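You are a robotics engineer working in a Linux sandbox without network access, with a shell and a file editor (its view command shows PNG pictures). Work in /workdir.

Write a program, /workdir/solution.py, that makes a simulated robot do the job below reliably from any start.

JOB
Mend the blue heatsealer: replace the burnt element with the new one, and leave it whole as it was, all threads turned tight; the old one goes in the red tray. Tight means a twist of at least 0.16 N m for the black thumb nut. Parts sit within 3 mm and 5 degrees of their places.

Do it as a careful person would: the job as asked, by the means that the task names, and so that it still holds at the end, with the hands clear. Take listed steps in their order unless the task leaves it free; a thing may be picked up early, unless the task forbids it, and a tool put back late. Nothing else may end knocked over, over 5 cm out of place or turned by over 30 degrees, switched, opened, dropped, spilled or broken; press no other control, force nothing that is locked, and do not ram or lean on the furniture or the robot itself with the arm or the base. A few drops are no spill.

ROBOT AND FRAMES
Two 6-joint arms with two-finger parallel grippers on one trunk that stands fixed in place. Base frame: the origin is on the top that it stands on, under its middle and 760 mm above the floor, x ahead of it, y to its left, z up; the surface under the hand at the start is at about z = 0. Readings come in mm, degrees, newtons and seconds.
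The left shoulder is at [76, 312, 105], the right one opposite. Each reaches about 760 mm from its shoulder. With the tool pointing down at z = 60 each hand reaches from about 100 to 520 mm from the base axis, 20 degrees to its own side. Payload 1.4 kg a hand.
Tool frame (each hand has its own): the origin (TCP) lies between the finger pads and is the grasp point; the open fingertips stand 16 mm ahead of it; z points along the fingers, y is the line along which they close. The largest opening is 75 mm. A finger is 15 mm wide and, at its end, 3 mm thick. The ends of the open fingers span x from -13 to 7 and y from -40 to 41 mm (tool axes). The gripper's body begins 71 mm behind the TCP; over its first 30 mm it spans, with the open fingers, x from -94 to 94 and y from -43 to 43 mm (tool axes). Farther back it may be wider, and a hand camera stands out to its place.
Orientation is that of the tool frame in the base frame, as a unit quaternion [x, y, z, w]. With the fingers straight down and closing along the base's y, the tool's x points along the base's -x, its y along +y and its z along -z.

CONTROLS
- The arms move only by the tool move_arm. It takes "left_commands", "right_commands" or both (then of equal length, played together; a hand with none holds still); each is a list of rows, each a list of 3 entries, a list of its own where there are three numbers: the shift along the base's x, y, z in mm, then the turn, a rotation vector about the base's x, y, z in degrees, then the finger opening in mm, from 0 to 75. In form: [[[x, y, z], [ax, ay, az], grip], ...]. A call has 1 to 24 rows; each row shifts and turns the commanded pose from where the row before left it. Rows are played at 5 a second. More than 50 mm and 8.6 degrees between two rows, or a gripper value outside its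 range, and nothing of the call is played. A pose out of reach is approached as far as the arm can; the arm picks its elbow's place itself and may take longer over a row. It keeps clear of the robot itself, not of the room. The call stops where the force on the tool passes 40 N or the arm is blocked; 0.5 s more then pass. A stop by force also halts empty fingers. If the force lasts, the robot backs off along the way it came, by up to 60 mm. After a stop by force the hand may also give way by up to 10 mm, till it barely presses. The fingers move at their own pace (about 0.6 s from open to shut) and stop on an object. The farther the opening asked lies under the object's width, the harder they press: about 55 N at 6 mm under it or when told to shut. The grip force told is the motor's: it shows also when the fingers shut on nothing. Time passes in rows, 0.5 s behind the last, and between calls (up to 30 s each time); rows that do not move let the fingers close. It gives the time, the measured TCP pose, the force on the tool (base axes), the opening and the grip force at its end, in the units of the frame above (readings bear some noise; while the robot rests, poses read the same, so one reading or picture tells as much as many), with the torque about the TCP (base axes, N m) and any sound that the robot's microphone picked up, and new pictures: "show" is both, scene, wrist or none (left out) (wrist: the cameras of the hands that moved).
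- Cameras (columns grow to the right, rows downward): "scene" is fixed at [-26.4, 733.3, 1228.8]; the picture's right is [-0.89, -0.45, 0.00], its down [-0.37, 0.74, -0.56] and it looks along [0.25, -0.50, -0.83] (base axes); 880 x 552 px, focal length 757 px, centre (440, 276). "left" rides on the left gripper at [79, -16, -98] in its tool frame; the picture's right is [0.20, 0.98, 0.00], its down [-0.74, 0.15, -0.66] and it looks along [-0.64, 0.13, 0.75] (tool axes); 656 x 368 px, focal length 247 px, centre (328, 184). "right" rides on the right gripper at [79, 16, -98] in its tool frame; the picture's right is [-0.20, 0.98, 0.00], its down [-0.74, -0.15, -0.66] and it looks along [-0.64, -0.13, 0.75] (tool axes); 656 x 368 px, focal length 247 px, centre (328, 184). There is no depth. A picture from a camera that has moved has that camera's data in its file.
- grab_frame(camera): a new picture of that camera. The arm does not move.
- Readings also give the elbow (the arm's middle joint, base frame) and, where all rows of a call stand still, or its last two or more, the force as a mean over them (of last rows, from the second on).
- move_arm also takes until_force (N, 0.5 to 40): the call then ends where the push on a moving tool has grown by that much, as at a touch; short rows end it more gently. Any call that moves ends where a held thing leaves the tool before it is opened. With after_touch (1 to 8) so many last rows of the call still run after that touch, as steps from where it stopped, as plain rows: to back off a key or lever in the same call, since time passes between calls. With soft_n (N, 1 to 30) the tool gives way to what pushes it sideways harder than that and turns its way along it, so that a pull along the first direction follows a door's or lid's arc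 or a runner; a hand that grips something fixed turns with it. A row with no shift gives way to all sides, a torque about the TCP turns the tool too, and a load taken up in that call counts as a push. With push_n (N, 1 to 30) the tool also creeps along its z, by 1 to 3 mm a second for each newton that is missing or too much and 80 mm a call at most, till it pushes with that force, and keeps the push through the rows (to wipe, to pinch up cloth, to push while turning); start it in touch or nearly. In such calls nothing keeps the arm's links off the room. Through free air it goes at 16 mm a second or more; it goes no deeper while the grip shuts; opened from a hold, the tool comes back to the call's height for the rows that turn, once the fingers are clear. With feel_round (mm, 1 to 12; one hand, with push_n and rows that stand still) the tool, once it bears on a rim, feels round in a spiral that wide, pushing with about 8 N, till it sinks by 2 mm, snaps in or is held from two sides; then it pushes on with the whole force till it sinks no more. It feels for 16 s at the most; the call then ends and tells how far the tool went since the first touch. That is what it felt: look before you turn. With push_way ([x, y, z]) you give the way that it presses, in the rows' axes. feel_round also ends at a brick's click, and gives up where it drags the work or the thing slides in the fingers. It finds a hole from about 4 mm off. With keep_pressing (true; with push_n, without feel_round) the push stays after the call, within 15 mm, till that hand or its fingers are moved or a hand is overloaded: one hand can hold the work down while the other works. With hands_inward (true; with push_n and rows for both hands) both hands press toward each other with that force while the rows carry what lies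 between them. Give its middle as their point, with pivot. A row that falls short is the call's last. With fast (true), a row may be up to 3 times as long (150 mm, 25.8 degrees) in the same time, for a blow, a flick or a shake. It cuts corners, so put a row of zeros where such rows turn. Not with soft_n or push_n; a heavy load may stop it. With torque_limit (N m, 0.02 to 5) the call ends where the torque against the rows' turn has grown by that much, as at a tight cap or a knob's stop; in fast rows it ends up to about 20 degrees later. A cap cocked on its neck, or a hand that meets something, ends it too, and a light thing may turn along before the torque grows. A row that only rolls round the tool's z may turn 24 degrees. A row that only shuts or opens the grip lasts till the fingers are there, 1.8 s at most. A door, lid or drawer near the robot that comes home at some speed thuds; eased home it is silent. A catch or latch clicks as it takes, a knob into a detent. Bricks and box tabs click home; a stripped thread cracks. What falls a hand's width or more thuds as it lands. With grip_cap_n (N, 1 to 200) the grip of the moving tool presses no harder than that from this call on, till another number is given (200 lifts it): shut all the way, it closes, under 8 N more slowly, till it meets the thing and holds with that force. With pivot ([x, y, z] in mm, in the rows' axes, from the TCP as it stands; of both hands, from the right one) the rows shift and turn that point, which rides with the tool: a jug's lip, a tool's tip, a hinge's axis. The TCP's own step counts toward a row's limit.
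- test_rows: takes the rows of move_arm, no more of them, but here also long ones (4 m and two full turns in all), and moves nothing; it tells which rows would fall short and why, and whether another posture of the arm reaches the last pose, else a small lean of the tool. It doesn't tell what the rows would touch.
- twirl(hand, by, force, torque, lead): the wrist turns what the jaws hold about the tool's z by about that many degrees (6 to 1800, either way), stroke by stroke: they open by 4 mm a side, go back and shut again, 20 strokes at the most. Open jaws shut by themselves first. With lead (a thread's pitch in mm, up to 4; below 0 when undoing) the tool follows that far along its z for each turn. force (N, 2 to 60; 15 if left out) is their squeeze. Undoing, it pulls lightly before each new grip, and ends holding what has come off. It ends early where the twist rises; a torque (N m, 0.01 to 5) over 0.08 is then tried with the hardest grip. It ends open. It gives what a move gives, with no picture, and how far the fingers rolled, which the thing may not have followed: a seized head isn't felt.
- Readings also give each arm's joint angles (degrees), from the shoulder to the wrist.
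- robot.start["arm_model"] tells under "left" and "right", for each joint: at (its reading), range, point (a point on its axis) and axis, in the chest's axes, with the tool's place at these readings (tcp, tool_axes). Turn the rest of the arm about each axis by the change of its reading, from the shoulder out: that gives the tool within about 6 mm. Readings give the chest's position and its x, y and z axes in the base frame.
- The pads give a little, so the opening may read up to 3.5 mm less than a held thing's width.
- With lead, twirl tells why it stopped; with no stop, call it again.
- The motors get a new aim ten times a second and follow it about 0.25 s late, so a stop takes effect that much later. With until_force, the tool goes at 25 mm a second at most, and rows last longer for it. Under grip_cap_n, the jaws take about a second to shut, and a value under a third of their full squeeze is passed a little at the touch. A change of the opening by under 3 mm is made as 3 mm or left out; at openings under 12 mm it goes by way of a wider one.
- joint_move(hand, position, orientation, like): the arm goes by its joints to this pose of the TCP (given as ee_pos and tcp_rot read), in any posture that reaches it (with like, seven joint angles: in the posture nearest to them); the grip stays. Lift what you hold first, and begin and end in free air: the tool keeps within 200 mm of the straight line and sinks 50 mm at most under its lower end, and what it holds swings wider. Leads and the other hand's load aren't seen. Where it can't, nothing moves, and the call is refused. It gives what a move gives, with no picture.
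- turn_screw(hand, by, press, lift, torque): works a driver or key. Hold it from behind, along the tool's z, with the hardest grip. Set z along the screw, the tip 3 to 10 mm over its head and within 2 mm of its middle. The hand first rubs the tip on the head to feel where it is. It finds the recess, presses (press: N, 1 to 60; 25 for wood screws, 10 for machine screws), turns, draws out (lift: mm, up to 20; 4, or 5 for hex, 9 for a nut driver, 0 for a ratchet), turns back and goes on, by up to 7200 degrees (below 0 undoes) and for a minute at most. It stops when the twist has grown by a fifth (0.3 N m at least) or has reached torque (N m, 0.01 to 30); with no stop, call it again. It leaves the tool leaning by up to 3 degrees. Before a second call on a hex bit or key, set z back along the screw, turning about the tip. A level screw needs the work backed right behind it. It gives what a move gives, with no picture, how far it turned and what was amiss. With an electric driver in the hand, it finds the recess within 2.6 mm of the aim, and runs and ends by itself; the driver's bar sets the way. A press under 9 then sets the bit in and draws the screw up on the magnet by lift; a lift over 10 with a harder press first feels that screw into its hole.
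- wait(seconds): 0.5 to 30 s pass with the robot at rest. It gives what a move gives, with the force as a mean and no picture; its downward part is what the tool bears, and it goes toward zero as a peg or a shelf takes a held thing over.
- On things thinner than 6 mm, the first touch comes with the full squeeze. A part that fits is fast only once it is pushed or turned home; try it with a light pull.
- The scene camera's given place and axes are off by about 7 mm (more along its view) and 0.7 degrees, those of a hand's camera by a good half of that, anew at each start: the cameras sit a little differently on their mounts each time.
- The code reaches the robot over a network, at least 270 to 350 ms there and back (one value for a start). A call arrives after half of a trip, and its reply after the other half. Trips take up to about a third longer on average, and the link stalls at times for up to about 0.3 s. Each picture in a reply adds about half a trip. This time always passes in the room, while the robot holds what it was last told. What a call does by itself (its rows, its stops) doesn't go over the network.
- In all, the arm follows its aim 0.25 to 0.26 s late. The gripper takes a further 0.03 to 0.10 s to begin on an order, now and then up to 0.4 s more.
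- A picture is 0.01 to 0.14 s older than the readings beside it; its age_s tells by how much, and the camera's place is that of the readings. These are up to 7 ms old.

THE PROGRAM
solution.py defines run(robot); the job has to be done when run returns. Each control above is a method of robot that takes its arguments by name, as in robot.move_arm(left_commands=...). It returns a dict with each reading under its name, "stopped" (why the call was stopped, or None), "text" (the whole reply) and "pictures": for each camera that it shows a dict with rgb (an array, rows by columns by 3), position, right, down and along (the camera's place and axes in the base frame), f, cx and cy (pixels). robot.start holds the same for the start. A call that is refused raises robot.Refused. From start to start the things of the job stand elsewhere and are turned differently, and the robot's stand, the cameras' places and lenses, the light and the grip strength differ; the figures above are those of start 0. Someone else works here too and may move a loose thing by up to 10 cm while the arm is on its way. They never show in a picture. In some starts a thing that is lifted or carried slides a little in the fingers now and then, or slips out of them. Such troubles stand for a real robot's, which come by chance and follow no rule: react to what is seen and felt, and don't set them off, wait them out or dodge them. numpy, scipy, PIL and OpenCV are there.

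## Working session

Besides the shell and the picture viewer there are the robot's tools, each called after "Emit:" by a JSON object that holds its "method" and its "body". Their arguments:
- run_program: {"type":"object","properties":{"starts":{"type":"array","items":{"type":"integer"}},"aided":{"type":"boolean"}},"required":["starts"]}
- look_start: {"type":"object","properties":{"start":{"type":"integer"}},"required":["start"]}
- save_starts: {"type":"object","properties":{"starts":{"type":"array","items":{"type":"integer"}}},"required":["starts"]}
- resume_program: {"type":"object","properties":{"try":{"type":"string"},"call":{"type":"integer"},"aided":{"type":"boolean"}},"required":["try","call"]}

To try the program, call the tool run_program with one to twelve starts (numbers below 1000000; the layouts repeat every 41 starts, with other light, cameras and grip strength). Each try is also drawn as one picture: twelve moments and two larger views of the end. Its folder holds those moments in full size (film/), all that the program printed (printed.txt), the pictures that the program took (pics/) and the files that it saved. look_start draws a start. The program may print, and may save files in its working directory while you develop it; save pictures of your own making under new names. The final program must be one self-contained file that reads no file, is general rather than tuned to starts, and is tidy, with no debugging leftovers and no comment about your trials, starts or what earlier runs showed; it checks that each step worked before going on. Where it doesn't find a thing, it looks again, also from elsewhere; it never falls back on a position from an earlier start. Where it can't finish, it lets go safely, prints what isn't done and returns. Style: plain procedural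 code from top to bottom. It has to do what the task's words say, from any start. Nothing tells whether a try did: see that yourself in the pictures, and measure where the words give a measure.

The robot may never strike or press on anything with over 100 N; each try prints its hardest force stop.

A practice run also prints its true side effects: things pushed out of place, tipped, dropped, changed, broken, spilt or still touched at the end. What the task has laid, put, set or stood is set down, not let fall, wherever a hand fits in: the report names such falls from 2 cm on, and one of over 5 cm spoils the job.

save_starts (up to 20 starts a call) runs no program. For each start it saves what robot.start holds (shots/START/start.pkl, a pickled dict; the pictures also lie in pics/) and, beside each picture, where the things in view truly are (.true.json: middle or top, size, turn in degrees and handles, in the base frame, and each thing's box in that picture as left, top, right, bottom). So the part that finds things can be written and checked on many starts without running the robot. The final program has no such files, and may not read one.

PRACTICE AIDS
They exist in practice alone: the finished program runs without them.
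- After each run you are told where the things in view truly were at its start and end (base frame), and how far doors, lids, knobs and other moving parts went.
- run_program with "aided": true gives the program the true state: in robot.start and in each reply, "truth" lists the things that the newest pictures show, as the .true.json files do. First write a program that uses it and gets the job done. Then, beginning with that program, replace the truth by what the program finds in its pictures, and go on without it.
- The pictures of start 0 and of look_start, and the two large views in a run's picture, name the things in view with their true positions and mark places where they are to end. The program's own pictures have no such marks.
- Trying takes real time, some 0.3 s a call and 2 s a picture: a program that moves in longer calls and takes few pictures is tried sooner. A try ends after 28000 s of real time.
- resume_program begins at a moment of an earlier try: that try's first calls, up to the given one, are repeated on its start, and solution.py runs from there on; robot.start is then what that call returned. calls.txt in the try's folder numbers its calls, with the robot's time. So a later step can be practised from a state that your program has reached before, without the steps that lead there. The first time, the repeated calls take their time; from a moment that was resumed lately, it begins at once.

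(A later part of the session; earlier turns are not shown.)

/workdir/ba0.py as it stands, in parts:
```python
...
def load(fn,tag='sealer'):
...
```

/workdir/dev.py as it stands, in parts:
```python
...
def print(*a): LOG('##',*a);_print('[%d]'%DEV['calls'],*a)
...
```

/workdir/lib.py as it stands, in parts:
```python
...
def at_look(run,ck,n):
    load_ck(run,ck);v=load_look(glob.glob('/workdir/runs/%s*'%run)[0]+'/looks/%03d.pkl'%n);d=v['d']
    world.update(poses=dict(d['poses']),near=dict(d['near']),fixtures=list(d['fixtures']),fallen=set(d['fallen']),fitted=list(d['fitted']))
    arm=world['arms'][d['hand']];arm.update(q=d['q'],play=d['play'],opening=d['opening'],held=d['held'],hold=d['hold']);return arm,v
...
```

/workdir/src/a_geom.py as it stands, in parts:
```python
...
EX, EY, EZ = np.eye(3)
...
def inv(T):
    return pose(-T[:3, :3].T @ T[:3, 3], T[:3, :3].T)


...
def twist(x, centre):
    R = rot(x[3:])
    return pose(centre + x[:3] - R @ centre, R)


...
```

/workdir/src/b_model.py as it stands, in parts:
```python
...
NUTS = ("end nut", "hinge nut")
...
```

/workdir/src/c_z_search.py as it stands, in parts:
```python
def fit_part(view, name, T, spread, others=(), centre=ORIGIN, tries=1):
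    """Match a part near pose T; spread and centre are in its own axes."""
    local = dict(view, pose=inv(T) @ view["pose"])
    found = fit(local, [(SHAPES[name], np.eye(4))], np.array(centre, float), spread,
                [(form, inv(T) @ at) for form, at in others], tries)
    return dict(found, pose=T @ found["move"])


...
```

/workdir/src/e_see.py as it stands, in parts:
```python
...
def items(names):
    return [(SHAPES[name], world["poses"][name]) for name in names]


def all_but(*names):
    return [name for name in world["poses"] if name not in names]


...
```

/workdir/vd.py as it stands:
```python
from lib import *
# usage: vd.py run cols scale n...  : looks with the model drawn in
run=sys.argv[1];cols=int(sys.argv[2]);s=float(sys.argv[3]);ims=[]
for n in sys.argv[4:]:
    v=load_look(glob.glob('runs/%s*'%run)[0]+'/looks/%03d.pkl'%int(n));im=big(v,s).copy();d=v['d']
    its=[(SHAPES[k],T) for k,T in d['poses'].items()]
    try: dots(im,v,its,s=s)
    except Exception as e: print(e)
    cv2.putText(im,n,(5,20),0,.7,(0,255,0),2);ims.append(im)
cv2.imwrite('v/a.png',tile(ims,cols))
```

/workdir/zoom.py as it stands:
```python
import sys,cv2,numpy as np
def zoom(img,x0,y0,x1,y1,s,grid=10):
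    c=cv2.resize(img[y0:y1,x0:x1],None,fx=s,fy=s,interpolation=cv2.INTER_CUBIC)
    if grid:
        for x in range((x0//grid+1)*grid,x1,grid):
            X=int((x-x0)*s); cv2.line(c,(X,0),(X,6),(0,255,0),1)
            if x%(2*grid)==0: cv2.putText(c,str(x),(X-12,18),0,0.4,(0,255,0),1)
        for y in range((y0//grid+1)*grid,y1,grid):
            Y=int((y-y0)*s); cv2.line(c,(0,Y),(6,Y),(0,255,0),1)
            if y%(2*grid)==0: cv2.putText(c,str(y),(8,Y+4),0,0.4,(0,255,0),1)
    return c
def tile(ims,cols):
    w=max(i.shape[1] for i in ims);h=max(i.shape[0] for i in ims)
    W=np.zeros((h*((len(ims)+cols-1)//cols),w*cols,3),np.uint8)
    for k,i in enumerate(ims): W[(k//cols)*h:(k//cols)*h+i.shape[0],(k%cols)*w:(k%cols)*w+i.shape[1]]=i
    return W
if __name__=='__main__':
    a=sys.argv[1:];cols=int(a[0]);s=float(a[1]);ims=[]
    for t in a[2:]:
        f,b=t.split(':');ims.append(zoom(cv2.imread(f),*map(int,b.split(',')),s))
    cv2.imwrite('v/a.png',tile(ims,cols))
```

View /workdir/v/a.png

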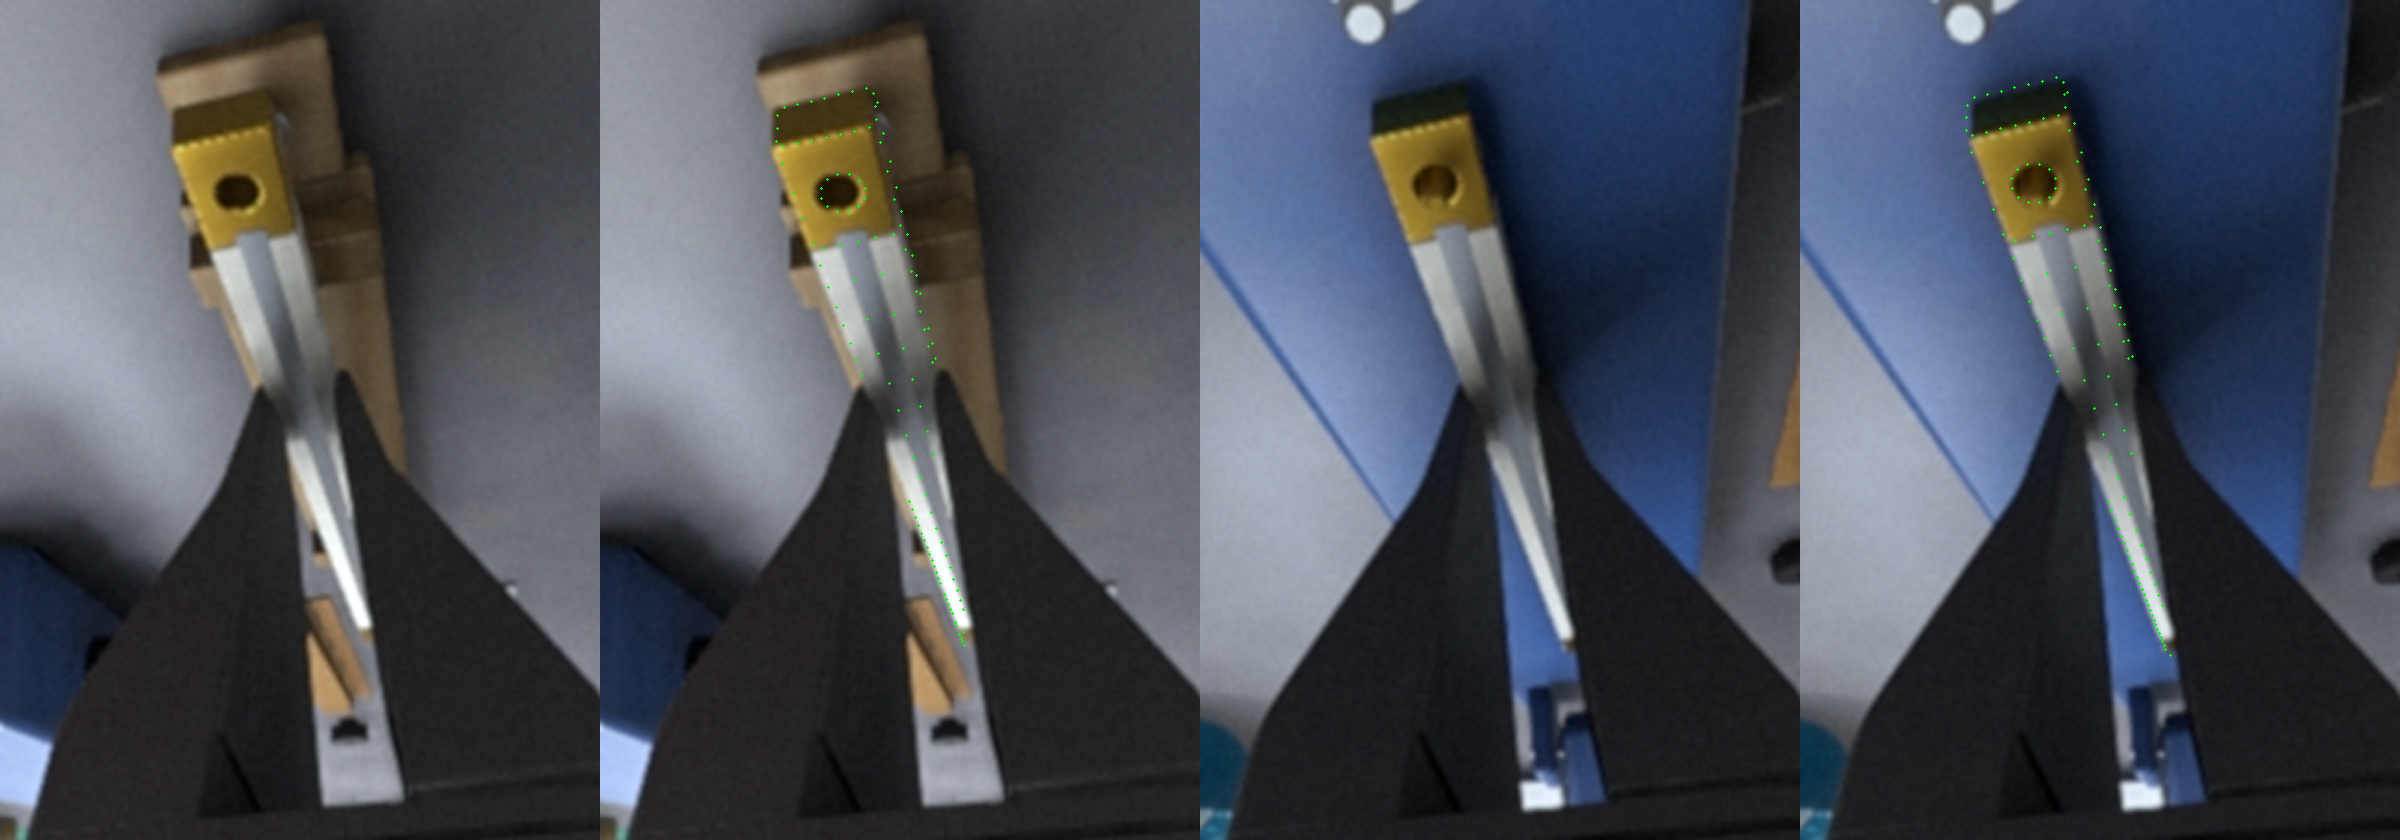

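```bash
cd /workdir && grep -n "tray" runs/018_start4/log.txt | cut -c1-200 | head -20; grep -B1 "tray" runs/018_start4/log.txt | grep look | cut -c1-60 | head; head -30 runs/018_start4/log.txt | cut -c1-170
```

```text
2:[0|0] ===== find the sealer, the new element and the tray
12:[12|30]     SEARCH tray (-310.0 -42.3 -1.7|0.5 -0.2 89.7) [([440.0, -220.0, 11.0], 0.0, 0)]
14:[14|36]     SEARCH tray (-313.6 -14.0 -1.3|0.5 0.3 -90.3) [([440.0, -220.0, 11.0], 0.0, 0)]
147:[209|433] ===== put the burnt element in the tray
160:[221|462]     check tray False 0.63 n71 (-309.6 -14.0 -2.0|0.5 0.3 -90.1) [([440.0, -220.0, 11.0], 0.0, 0)]
161:[221|462]     SEARCH tray (-310.4 12.5 0.8|0.2 -0.3 -90.3) [([440.0, -220.0, 11.0], 0.0, 0)]
165:[223|467]     check tray True 0.80 n67 (-310.3 14.0 0.7|0.2 -0.2 -90.3) [([440.0, -220.0, 11.0], 0.0, 0)]
177:[248|501]    TRUTH moved red tray [440.0, -220.0, 11.0] [444.0, -217.0, 11.0] 0.0
181:[248|501] ## trouble: the tray is out of reach
[0|0] == checkpoint 0 call 0 look 0
[12|30]   look 6 sealer sp 2.6 [-0.3  0.5  0.2  0.   0.   0.
[14|36]   look 7 sealer sp 3.3 [0. 0. 0. 0. 0. 0.] 0.00 n0
[209|433] == checkpoint 5 call 209 look 34
[0|0] == checkpoint 0 call 0 look 0
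[0|0] ===== find the sealer, the new element and the tray
[0|0]   search_sealer (array([410.,  83.,   6.]), np.float64(89.5)) {3s cpu}
[2|7]   look 1 sealer sp 12.0 [-11.6  14.    7.    4.1  -1.6  -0.2] 0.93 n652
[4|11]   look 2 sealer sp 5.2 [-1.9  1.5  0.7  0.1  0.1 -0.1] 0.95 n625
[6|15]   look 3 sealer sp 3.4 [ 1.9 -1.4  0.   0.3  0.4 -0.3] 0.96 n548
[8|19]   look 4 sealer sp 8.9 [-2.1  0.4 -2.  -0.2  0.1  0.3] 0.93 n354
[8|19]     SEARCH new element (-168.3 140.9 14.3|-0.1 0.2 -180.0) [([260.0, -80.0, 18.0], -90.0, 0)]
[10|25]   look 5 sealer sp 3.5 [-1.8  0.5  0.   0.3  0.1  0.2] 0.89 n395
[10|25]     SEARCH new element (-167.7 141.4 15.0|0.4 -0.1 179.7) [([260.0, -80.0, 18.0], -90.0, 0)]
[12|30]   look 6 sealer sp 2.6 [-0.3  0.5  0.2  0.   0.   0.3] 0.93 n346
[12|30]     SEARCH tray (-310.0 -42.3 -1.7|0.5 -0.2 89.7) [([440.0, -220.0, 11.0], 0.0, 0)]
[14|36]   look 7 sealer sp 3.3 [0. 0. 0. 0. 0. 0.] 0.00 n0
[14|36]     SEARCH tray (-313.6 -14.0 -1.3|0.5 0.3 -90.3) [([440.0, -220.0, 11.0], 0.0, 0)]
[14|36] == checkpoint 1 call 14 look 7
[14|36] ===== take the end nut off
[14|36]   span -42 128
[16|42]   look 8 sealer sp 2.4 [-1.6 -0.2 -0.5  0.1  0.1  0.2] 0.90 n709
[16|42]     check end nut True 0.98 n63 (-114.1 0.1 64.8|0.4 0.1 0.0) [([400.0, 202.0, 73.0], -90.0, 0), ([400.0, -26.0, 73.0], -90.0, 0)]
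[17|45]       swing 43>128 open [-2.2 -3.4 -2.7 -0.2] F [-0.3 -0.5  0.6] M -0.03 o 34.1 {1 calls}
[18|46]   look 9 sealer sp 3.1 [-0.5 -0.3  0.3 -0.4  0.4 -0.1] 0.95 n354
[19|51]       swing 128>-42 open [-0.3 -0.  -9.4  0.3] F [ 0.7 -0.3  0.1] M 0.01 o 34.1 {1 calls}
[20|52]   look 10 sealer sp 2.9 [-0.2 -1.1  0.2  0.   0.4 -0.3] 0.90 n268
[22|55]   look 11 sealer sp 2.5 [-0.1 -0.2  0.2  0.2  0.3 -0. ] 0.88 n267
[25|60]       swing -42>128 shut [-0.5 -0.6  0.5 -0.5] F [-1.  -0.6  1.9] M -0.04 o 24.2 {1 calls}
[26|64]       swing 128>-42 open [ 0.4  1.3 -1.9  0.2] F [0.3 0.5 1. ] M 0.05 o 34.2 {1 calls}
[30|70]       swing -42>128 shut [-0.8 -0.5 -0.8 -0.3] F [-2.  -1.8 -0.5] M 0.00 o 24.8 {1 calls}
[31|74]       swing 128>-42 open [ 2.   1.6 -0.9  0.1] F [0.4 0.4 0. ] M 0.03 o 33.8 {1 calls}
[37|82]       swing -42>128 shut [-1.  -0.8  0.2 -0. ] F [-2.2 -1.7 -0.4] M -0.06 o 24.3 {1 calls}
[38|86]       swing 128>-42 open [ 0.2 -0.1 -1.4 -0. ] F [-1.3 -0.6 -0.4] M 0.03 o 34.4 {1 calls}
```

```bash
cd /workdir && python vd.py 018_start4 2 1.3 6 7 38 39 2>&1 | tail -3; sed -n 147,182p runs/018_start4/log.txt | cut -c1-150
```

```text
[209|433] ===== put the burnt element in the tray
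[209|433]   grip burnt element x -45 pitch 20 at (0.0 0.0 60.0|0.0 0.0 0.0)
[209|433]   plan 4
[211|438]   look 35 sealer sp 2.0 [ 0.7 -0.1  0.5 -0.   0.5  0.2] 0.84 n276
[211|438]     check burnt element True 0.87 n179 (0.1 -0.2 59.9|-0.5 -0.0 0.1) [([400.0, 88.0, 64.0], -90.0, 0)]
[213|441]   look 36 sealer sp 2.0 [-0.1  0.2  0.2  0.2  0.3 -0.1] 0.86 n313
[213|441]     check burnt element True 0.85 n179 (0.2 -0.4 60.0|-0.6 -0.2 0.2) [([400.0, 88.0, 64.0], -90.0, 0)]
[218|448]   look 37 sealer sp 2.0 [-0.1 -0.  -0.3 -0.   0.1 -0.1] 1.00 n115
[218|448]     held burnt element 0.91 n102 (1.2 -1.0 83.1|-0.0 -1.0 0.4) slid [ 0.2 -0.3 -0.2 -0.  -0.7  0.1] [([401.0, 89.0, 86.0], -90.0, 0)]
[218|448]   took burnt element opening 10.9 {7 calls}
[220|461]   carried to (-313.6 -14.0 4.0|0.0 0.0 -90.3) at (-311.5 -14.3 21.8|0.7 -0.0 -90.1) {2 calls}
[221|462]   look 38 sealer sp 2.5 [ 0.3 -0.5 -0.4 -0.2 -0.1  0. ] 0.92 n51
[221|462]     held burnt element 0.84 n99 (-310.9 -13.8 21.6|0.9 1.1 -90.1) slid [-0.5  0.1 -0.7  0.1  1.1 -0. ] [([415.0, -222.0, 23.0], 180.0, 2)]
[221|462]     check tray False 0.63 n71 (-309.6 -14.0 -2.0|0.5 0.3 -90.1) [([440.0, -220.0, 11.0], 0.0, 0)]
[221|462]     SEARCH tray (-310.4 12.5 0.8|0.2 -0.3 -90.3) [([440.0, -220.0, 11.0], 0.0, 0)]
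[222|466]   carried to (-310.4 12.5 4.0|0.0 0.0 -90.3) at (-309.4 11.0 24.4|0.0 -0.4 -90.2) {1 calls}
[223|467]   look 39 sealer sp 2.2 [ 0.2  0.3  0.6 -0.1 -0.1  0.1] 1.00 n79
[223|467]     held burnt element 0.93 n106 (-309.8 11.1 24.0|0.1 -0.2 -90.3) slid [ 0.   0.  -0.   0.   0.2 -0. ] [([390.0, -221.0, 25.0], 180.0, 0)]
[223|467]     check tray True 0.80 n67 (-310.3 14.0 0.7|0.2 -0.2 -90.3) [([440.0, -220.0, 11.0], 0.0, 0)]
[226|473]    <right hand out of reach, approached as far as the arm can: row 1 (row 1: the arm can't take that pose from this posture; short by 0.0 mm
[226|473] ## trouble: the right hand fell short
[228|476]   grip burnt element x -45 pitch 20 at (-308.2 3.6 19.8|0.5 -2.8 -90.3)
[230|478]   look 40 sealer sp 2.1 [ 0.4 -0.2  0.8 -0.  -0.2  0.1] 0.96 n79
[230|478]     check burnt element False 0.62 n120 (-307.1 -2.4 21.3|0.5 -1.3 -88.9) [([398.0, -220.0, 18.0], 180.0, 6)]
[230|478]     check burnt element True 0.78 n161 (-308.0 2.0 16.2|0.5 4.5 -90.1) [([398.0, -220.0, 18.0], 180.0, 6)]
[230|478]   grip burnt element x -45 pitch 20 at (-308.0 2.0 16.2|0.5 4.5 -90.1)
[232|481]   look 41 sealer sp 2.0 [ 0.5 -0.1  0.6 -0.1 -0.2  0.1] 0.98 n76
[232|481]     check burnt element True 0.90 n187 (-308.2 3.2 15.0|0.4 5.6 -90.3) [([398.0, -220.0, 18.0], 180.0, 6)]
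[234|484]   look 42 sealer sp 1.9 [ 0.2 -0.2  0.1 -0.1 -0.1  0.1] 1.00 n71
[234|484]     check burnt element True 0.85 n180 (-308.4 2.9 14.6|0.4 5.8 -90.4) [([398.0, -220.0, 18.0], 180.0, 6)]
[248|501]    TRUTH moved red tray [440.0, -220.0, 11.0] [444.0, -217.0, 11.0] 0.0
[248|501]   look 43 sealer sp 2.0 [-0.1 -0.1  0.3  0.  -0.1  0.1] 0.98 n57
[248|501]     held burnt element 0.87 n78 (-311.4 4.5 15.0|0.0 9.2 -90.6) slid [ 4.6 -0.5 13.9 -0.1  3.6 -0. ] [([400.0, -222.0, 20.0], -180.0, 7)]
[248|501]   took burnt element opening 11.0 {16 calls}
[248|501] ## trouble: the tray is out of reach
[248|501] ## trouble: there is no free place for the burnt element
```

View /workdir/v/a.png

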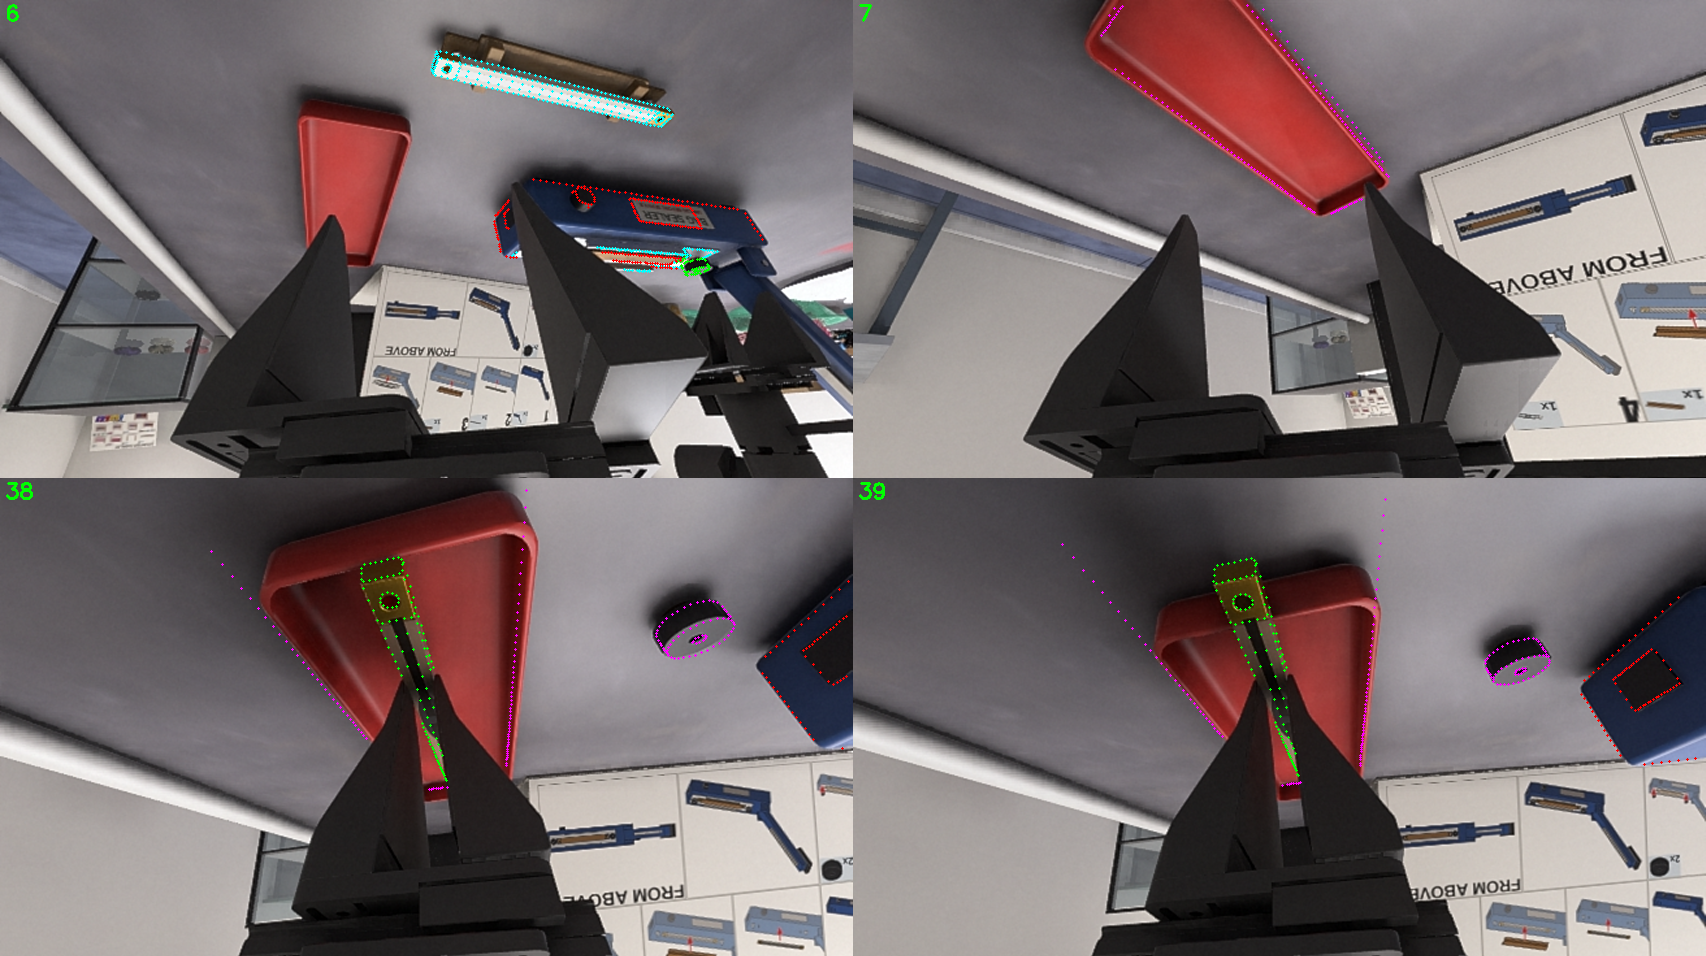

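```bash
cd /workdir && grep -h "out of reach" runs/01[5-8]*/log.txt | cut -c1-330 | sort | uniq -c | head; ls runs/018_start4; sed -n 222,230p runs/018_start4/calls.txt | cut -c1-400; python - <<'E'
from lib import *
for n in (39,40,41):
    arm,v=at_look('018_start4',5,n);print(arm['q'])
print(arm['range'])
E
```

```text
      1 [226|473]    <right hand out of reach, approached as far as the arm can: row 1 (row 1: the arm can't take that pose from this posture; short by 0.0 mm and 4.0 degrees)>
      1 [248|501] ## trouble: the tray is out of reach
calls.txt
ck_0.pkl
ck_1.pkl
ck_2.pkl
ck_3.pkl
ck_4.pkl
ck_5.pkl
ck_end.pkl
film
film.png
log.txt
looks
pics
printed.txt
solution.py
222 466.1 s move_arm
223 467.2 s move_arm
224 469.3 s move_arm
225 470.7 s move_arm
226 472.9 s move_arm
227 474.1 s move_arm
228 475.8 s move_arm
229 477.3 s move_arm
230 478.4 s move_arm
[ 16.69  -4.26 127.38  33.23  94.47  17.15]
[ 16.4   -6.94 129.61  31.83  94.33  16.94]
[ 14.91  -0.1  121.53  40.19  91.75  16.02]
[[-148.  173.]
 [ -88.  118.]
 [   2.  175.]
 [ -88.   88.]
 [   2.  178.]
 [-118.  118.]]
```

```bash
cd /workdir && cat > t2.py <<'E'
from lib import *
import time
for run,ck,ns in (('018_start0',6,(44,45,47,48,49)),('018_start6',6,(43,44,46,47,48)),('018_start8',6,(44,45,47,49)),('018_start8',7,(53,54,56,58)),('018_start8',8,(62,63,67)),('018_start8',1,None),('018_start0',1,None)):
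    if ns is None:
        ns=[int(f[-7:-4]) for f in sorted(glob.glob('runs/%s/looks/*.pkl'%run)) if pickle.load(open(f,'rb'))['held'] in NUTS]
    last=None
    for n in ns:
        arm,v=at_look(run,ck,n);name=arm['held']
        if name!=last: lie=arm['hold'];last=name
        tool=v['pose']@inv(arm['mount']);out=[]
        for err in (0,2,-4):
            c=inv(lie)[:3,3]-12*EZ
            T=tool@lie@twist(np.array([0,0,0,0,err,0.]),c)
            a=fit_part(v,name,T,[2.5,.6,2,.8,.2,.4],items(all_but(name)),c)
            t=time.time();b=fit_part(v,name,T,[10,.6,6,.8,10,.4],items(all_but(name)),c,3)
            out.append('%.2f %s / %.2f %.1f'%(a['share'],a['twist'][[0,2,4]].round(1),b['share'],b['twist'][4]+err))
        print(run[4:],n,name[:5],' | '.join(out),'%.1fs'%(time.time()-t))
E
python t2.py
```

```text
start0 44 new e 0.77 [-0.5  0.6  0. ] / 0.71 0.4 | 0.71 [-1.3  0.2 -0. ] / 0.70 0.5 | 0.77 [1.1 1.4 0.1] / 0.78 -0.1 0.1s
start0 45 new e 0.80 [-1.   0.9 -0. ] / 0.77 -0.1 | 0.72 [-1.5  0.5 -0. ] / 0.77 -0.0 | 0.67 [1.6 0.4 0. ] / 0.78 -0.1 0.1s
start0 47 new e 0.82 [-1.1  1.   0. ] / 0.76 0.5 | 0.66 [-2.3  0.9 -0. ] / 0.75 0.6 | 0.56 [1.6 0.4 0. ] / 0.76 0.4 0.2s
start0 48 new e 0.81 [-1.   0.8  0. ] / 0.68 1.2 | 0.73 [-1.2  0.7 -0. ] / 0.71 1.2 | 0.60 [1.7 0.3 0. ] / 0.70 1.1 0.1s
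start0 49 new e 0.68 [-1.8  0.5 -0. ] / 0.70 -0.6 | 0.62 [-3.   0.2 -0. ] / 0.70 -0.7 | 0.83 [0.3 0.9 0. ] / 0.70 -0.7 0.1s
start6 43 new e 0.90 [ 0.4  0.1 -0. ] / 0.92 -0.3 | 0.83 [-0.8 -0.1 -0. ] / 0.92 -0.4 | 0.81 [2.2 0.7 0.1] / 0.92 -0.4 0.1s
start6 44 new e 0.91 [ 0.2  0.4 -0. ] / 0.92 -0.9 | 0.86 [-1.   0.1 -0. ] / 0.92 -0.8 | 0.86 [1.9 1.2 0.1] / 0.92 -0.9 0.1s
start6 46 new e 0.91 [ 0.2  0.4 -0. ] / 0.91 -0.4 | 0.82 [-0.9  0.  -0. ] / 0.91 -0.4 | 0.81 [2.  1.1 0.1] / 0.91 -0.5 0.1s
start6 47 new e 0.90 [ 0.2  0.4 -0. ] / 0.92 -0.4 | 0.86 [-0.8 -0.2 -0. ] / 0.92 -0.4 | 0.80 [1.9 1.1 0.1] / 0.92 -0.5 0.1s
start6 48 new e 0.83 [-0.4  0.1 -0. ] / 0.85 -1.6 | 0.79 [-0.9  0.1 -0. ] / 0.85 -1.6 | 0.86 [1.5 0.7 0.1] / 0.85 -1.7 0.1s
start8 44 new e 0.91 [0.3 0.3 0. ] / 0.91 0.0 | 0.94 [-0.5 -0.3 -0. ] / 0.91 0.1 | 0.84 [2.1 1.  0.1] / 0.91 0.0 0.1s
start8 45 new e 0.93 [ 0.4  0.2 -0. ] / 0.90 -0.4 | 0.95 [-0.6 -0.2 -0.1] / 0.92 -0.4 | 0.86 [1.5 1.6 0.1] / 0.92 -0.4 0.1s
start8 47 new e 0.95 [ 0.2  0.5 -0. ] / 0.95 -0.3 | 0.91 [-0.7  0.  -0.1] / 0.95 -0.3 | 0.83 [1.7 1.4 0.1] / 0.95 -0.3 0.1s
start8 49 new e 0.89 [ 0.1  0.6 -0. ] / 0.91 -0.6 | 0.82 [-0.6  0.3 -0.1] / 0.91 -0.6 | 0.89 [1.8 1.5 0.1] / 0.91 -0.6 0.1s
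start8 53 cover 0.97 [ 0.2  1.4 -0. ] / 0.97 -0.2 | 0.62 [-0.5  0.8 -0. ] / 0.97 -0.1 | 0.63 [1.8 1.  0. ] / 0.97 -0.1 0.1s
start8 54 cover 0.93 [-1.   1.4 -0.1] / 0.93 -0.1 | 0.64 [-1.5  0.6 -0. ] / 0.93 -0.1 | 0.59 [ 1.5  1.4 -0. ] / 0.93 -0.1 0.1s
start8 56 cover 0.91 [ 0.2  1.3 -0. ] / 0.91 -0.1 | 0.64 [-0.5  0.8 -0. ] / 0.91 -0.1 | 0.53 [1.9 2.1 0. ] / 0.91 -0.1 0.1s
start8 58 cover 0.90 [ 0.2  1.3 -0. ] / 0.91 -0.1 | 0.79 [-0.1  0.4 -0. ] / 0.91 -0.1 | 0.49 [-2.4 -2.2  0. ] / 0.73 -1.0 0.1s
start8 62 frame 0.94 [-0.7 -0.1 -0.1] / 0.94 -0.2 | 0.67 [-1.  -1.4  0.1] / 0.94 -0.2 | 0.47 [ 2.1 -2.   0.1] / 0.94 -0.2 0.2s
start8 63 frame 0.95 [-0.7 -0.1 -0.1] / 0.95 -0.1 | 0.64 [-0.9 -1.4  0. ] / 0.95 -0.1 | 0.56 [ 1.1 -0.3  0.1] / 0.95 -0.1 0.2s
start8 67 frame 0.95 [-0.7 -0.1 -0.1] / 0.95 -0.1 | 0.86 [-1.1 -1.1 -0. ] / 0.95 -0.1 | 0.69 [-0.   2.  -0.1] / 0.95 -0.1 0.2s
start8 14 end n 1.00 [-0.3 -0.4  0. ] / 0.98 1.7 | 0.96 [-1.   0.2 -0. ] / 0.98 1.8 | 0.69 [-0.7  0.4  0. ] / 0.98 1.6 0.1s
start8 15 end n 0.91 [-0.2 -0.6  0. ] / 0.91 1.2 | 0.94 [-0.8  0.1 -0. ] / 0.91 1.2 | 0.62 [-0.6  0.3  0. ] / 0.91 1.0 0.1s
start8 24 hinge 0.69 [-1.8  0.3 -0. ] / 1.00 -0.0 | 0.46 [-1.5 -0.3 -0. ] / 1.00 0.1 | 0.43 [-1. -0.  0.] / 1.00 -0.2 0.1s
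start8 25 hinge 0.55 [-1.6 -0.2 -0. ] / 0.93 1.3 | 0.49 [-1.5 -0.6 -0. ] / 0.93 1.4 | 0.53 [-1.2  0.  -0. ] / 0.95 1.1 0.1s
start0 14 end n 0.67 [0.3 0.3 0. ] / 0.82 4.1 | 0.87 [0.3 0.  0. ] / 0.82 4.2 | 0.62 [0.5 0.6 0. ] / 0.84 3.8 0.1s
start0 15 end n 0.84 [ 0.4 -0.3  0. ] / 0.89 -0.7 | 0.75 [ 0.4 -0.  -0. ] / 0.89 -0.6 | 0.67 [0.3 1.  0. ] / 0.89 -0.8 0.1s
start0 24 hinge 0.78 [-1.2 -1.8  0. ] / 0.89 -1.9 | 0.66 [-1.4 -1.4 -0. ] / 0.89 -1.7 | 0.67 [-1.1 -0.9 -0. ] / 0.91 -2.1 0.1s
start0 25 hinge 0.73 [-1.  -1.6  0. ] / 0.91 2.4 | 0.77 [-0.9 -1.8  0. ] / 0.91 2.5 | 0.64 [-0.9 -1.6 -0. ] / 0.91 2.2 0.1s
```

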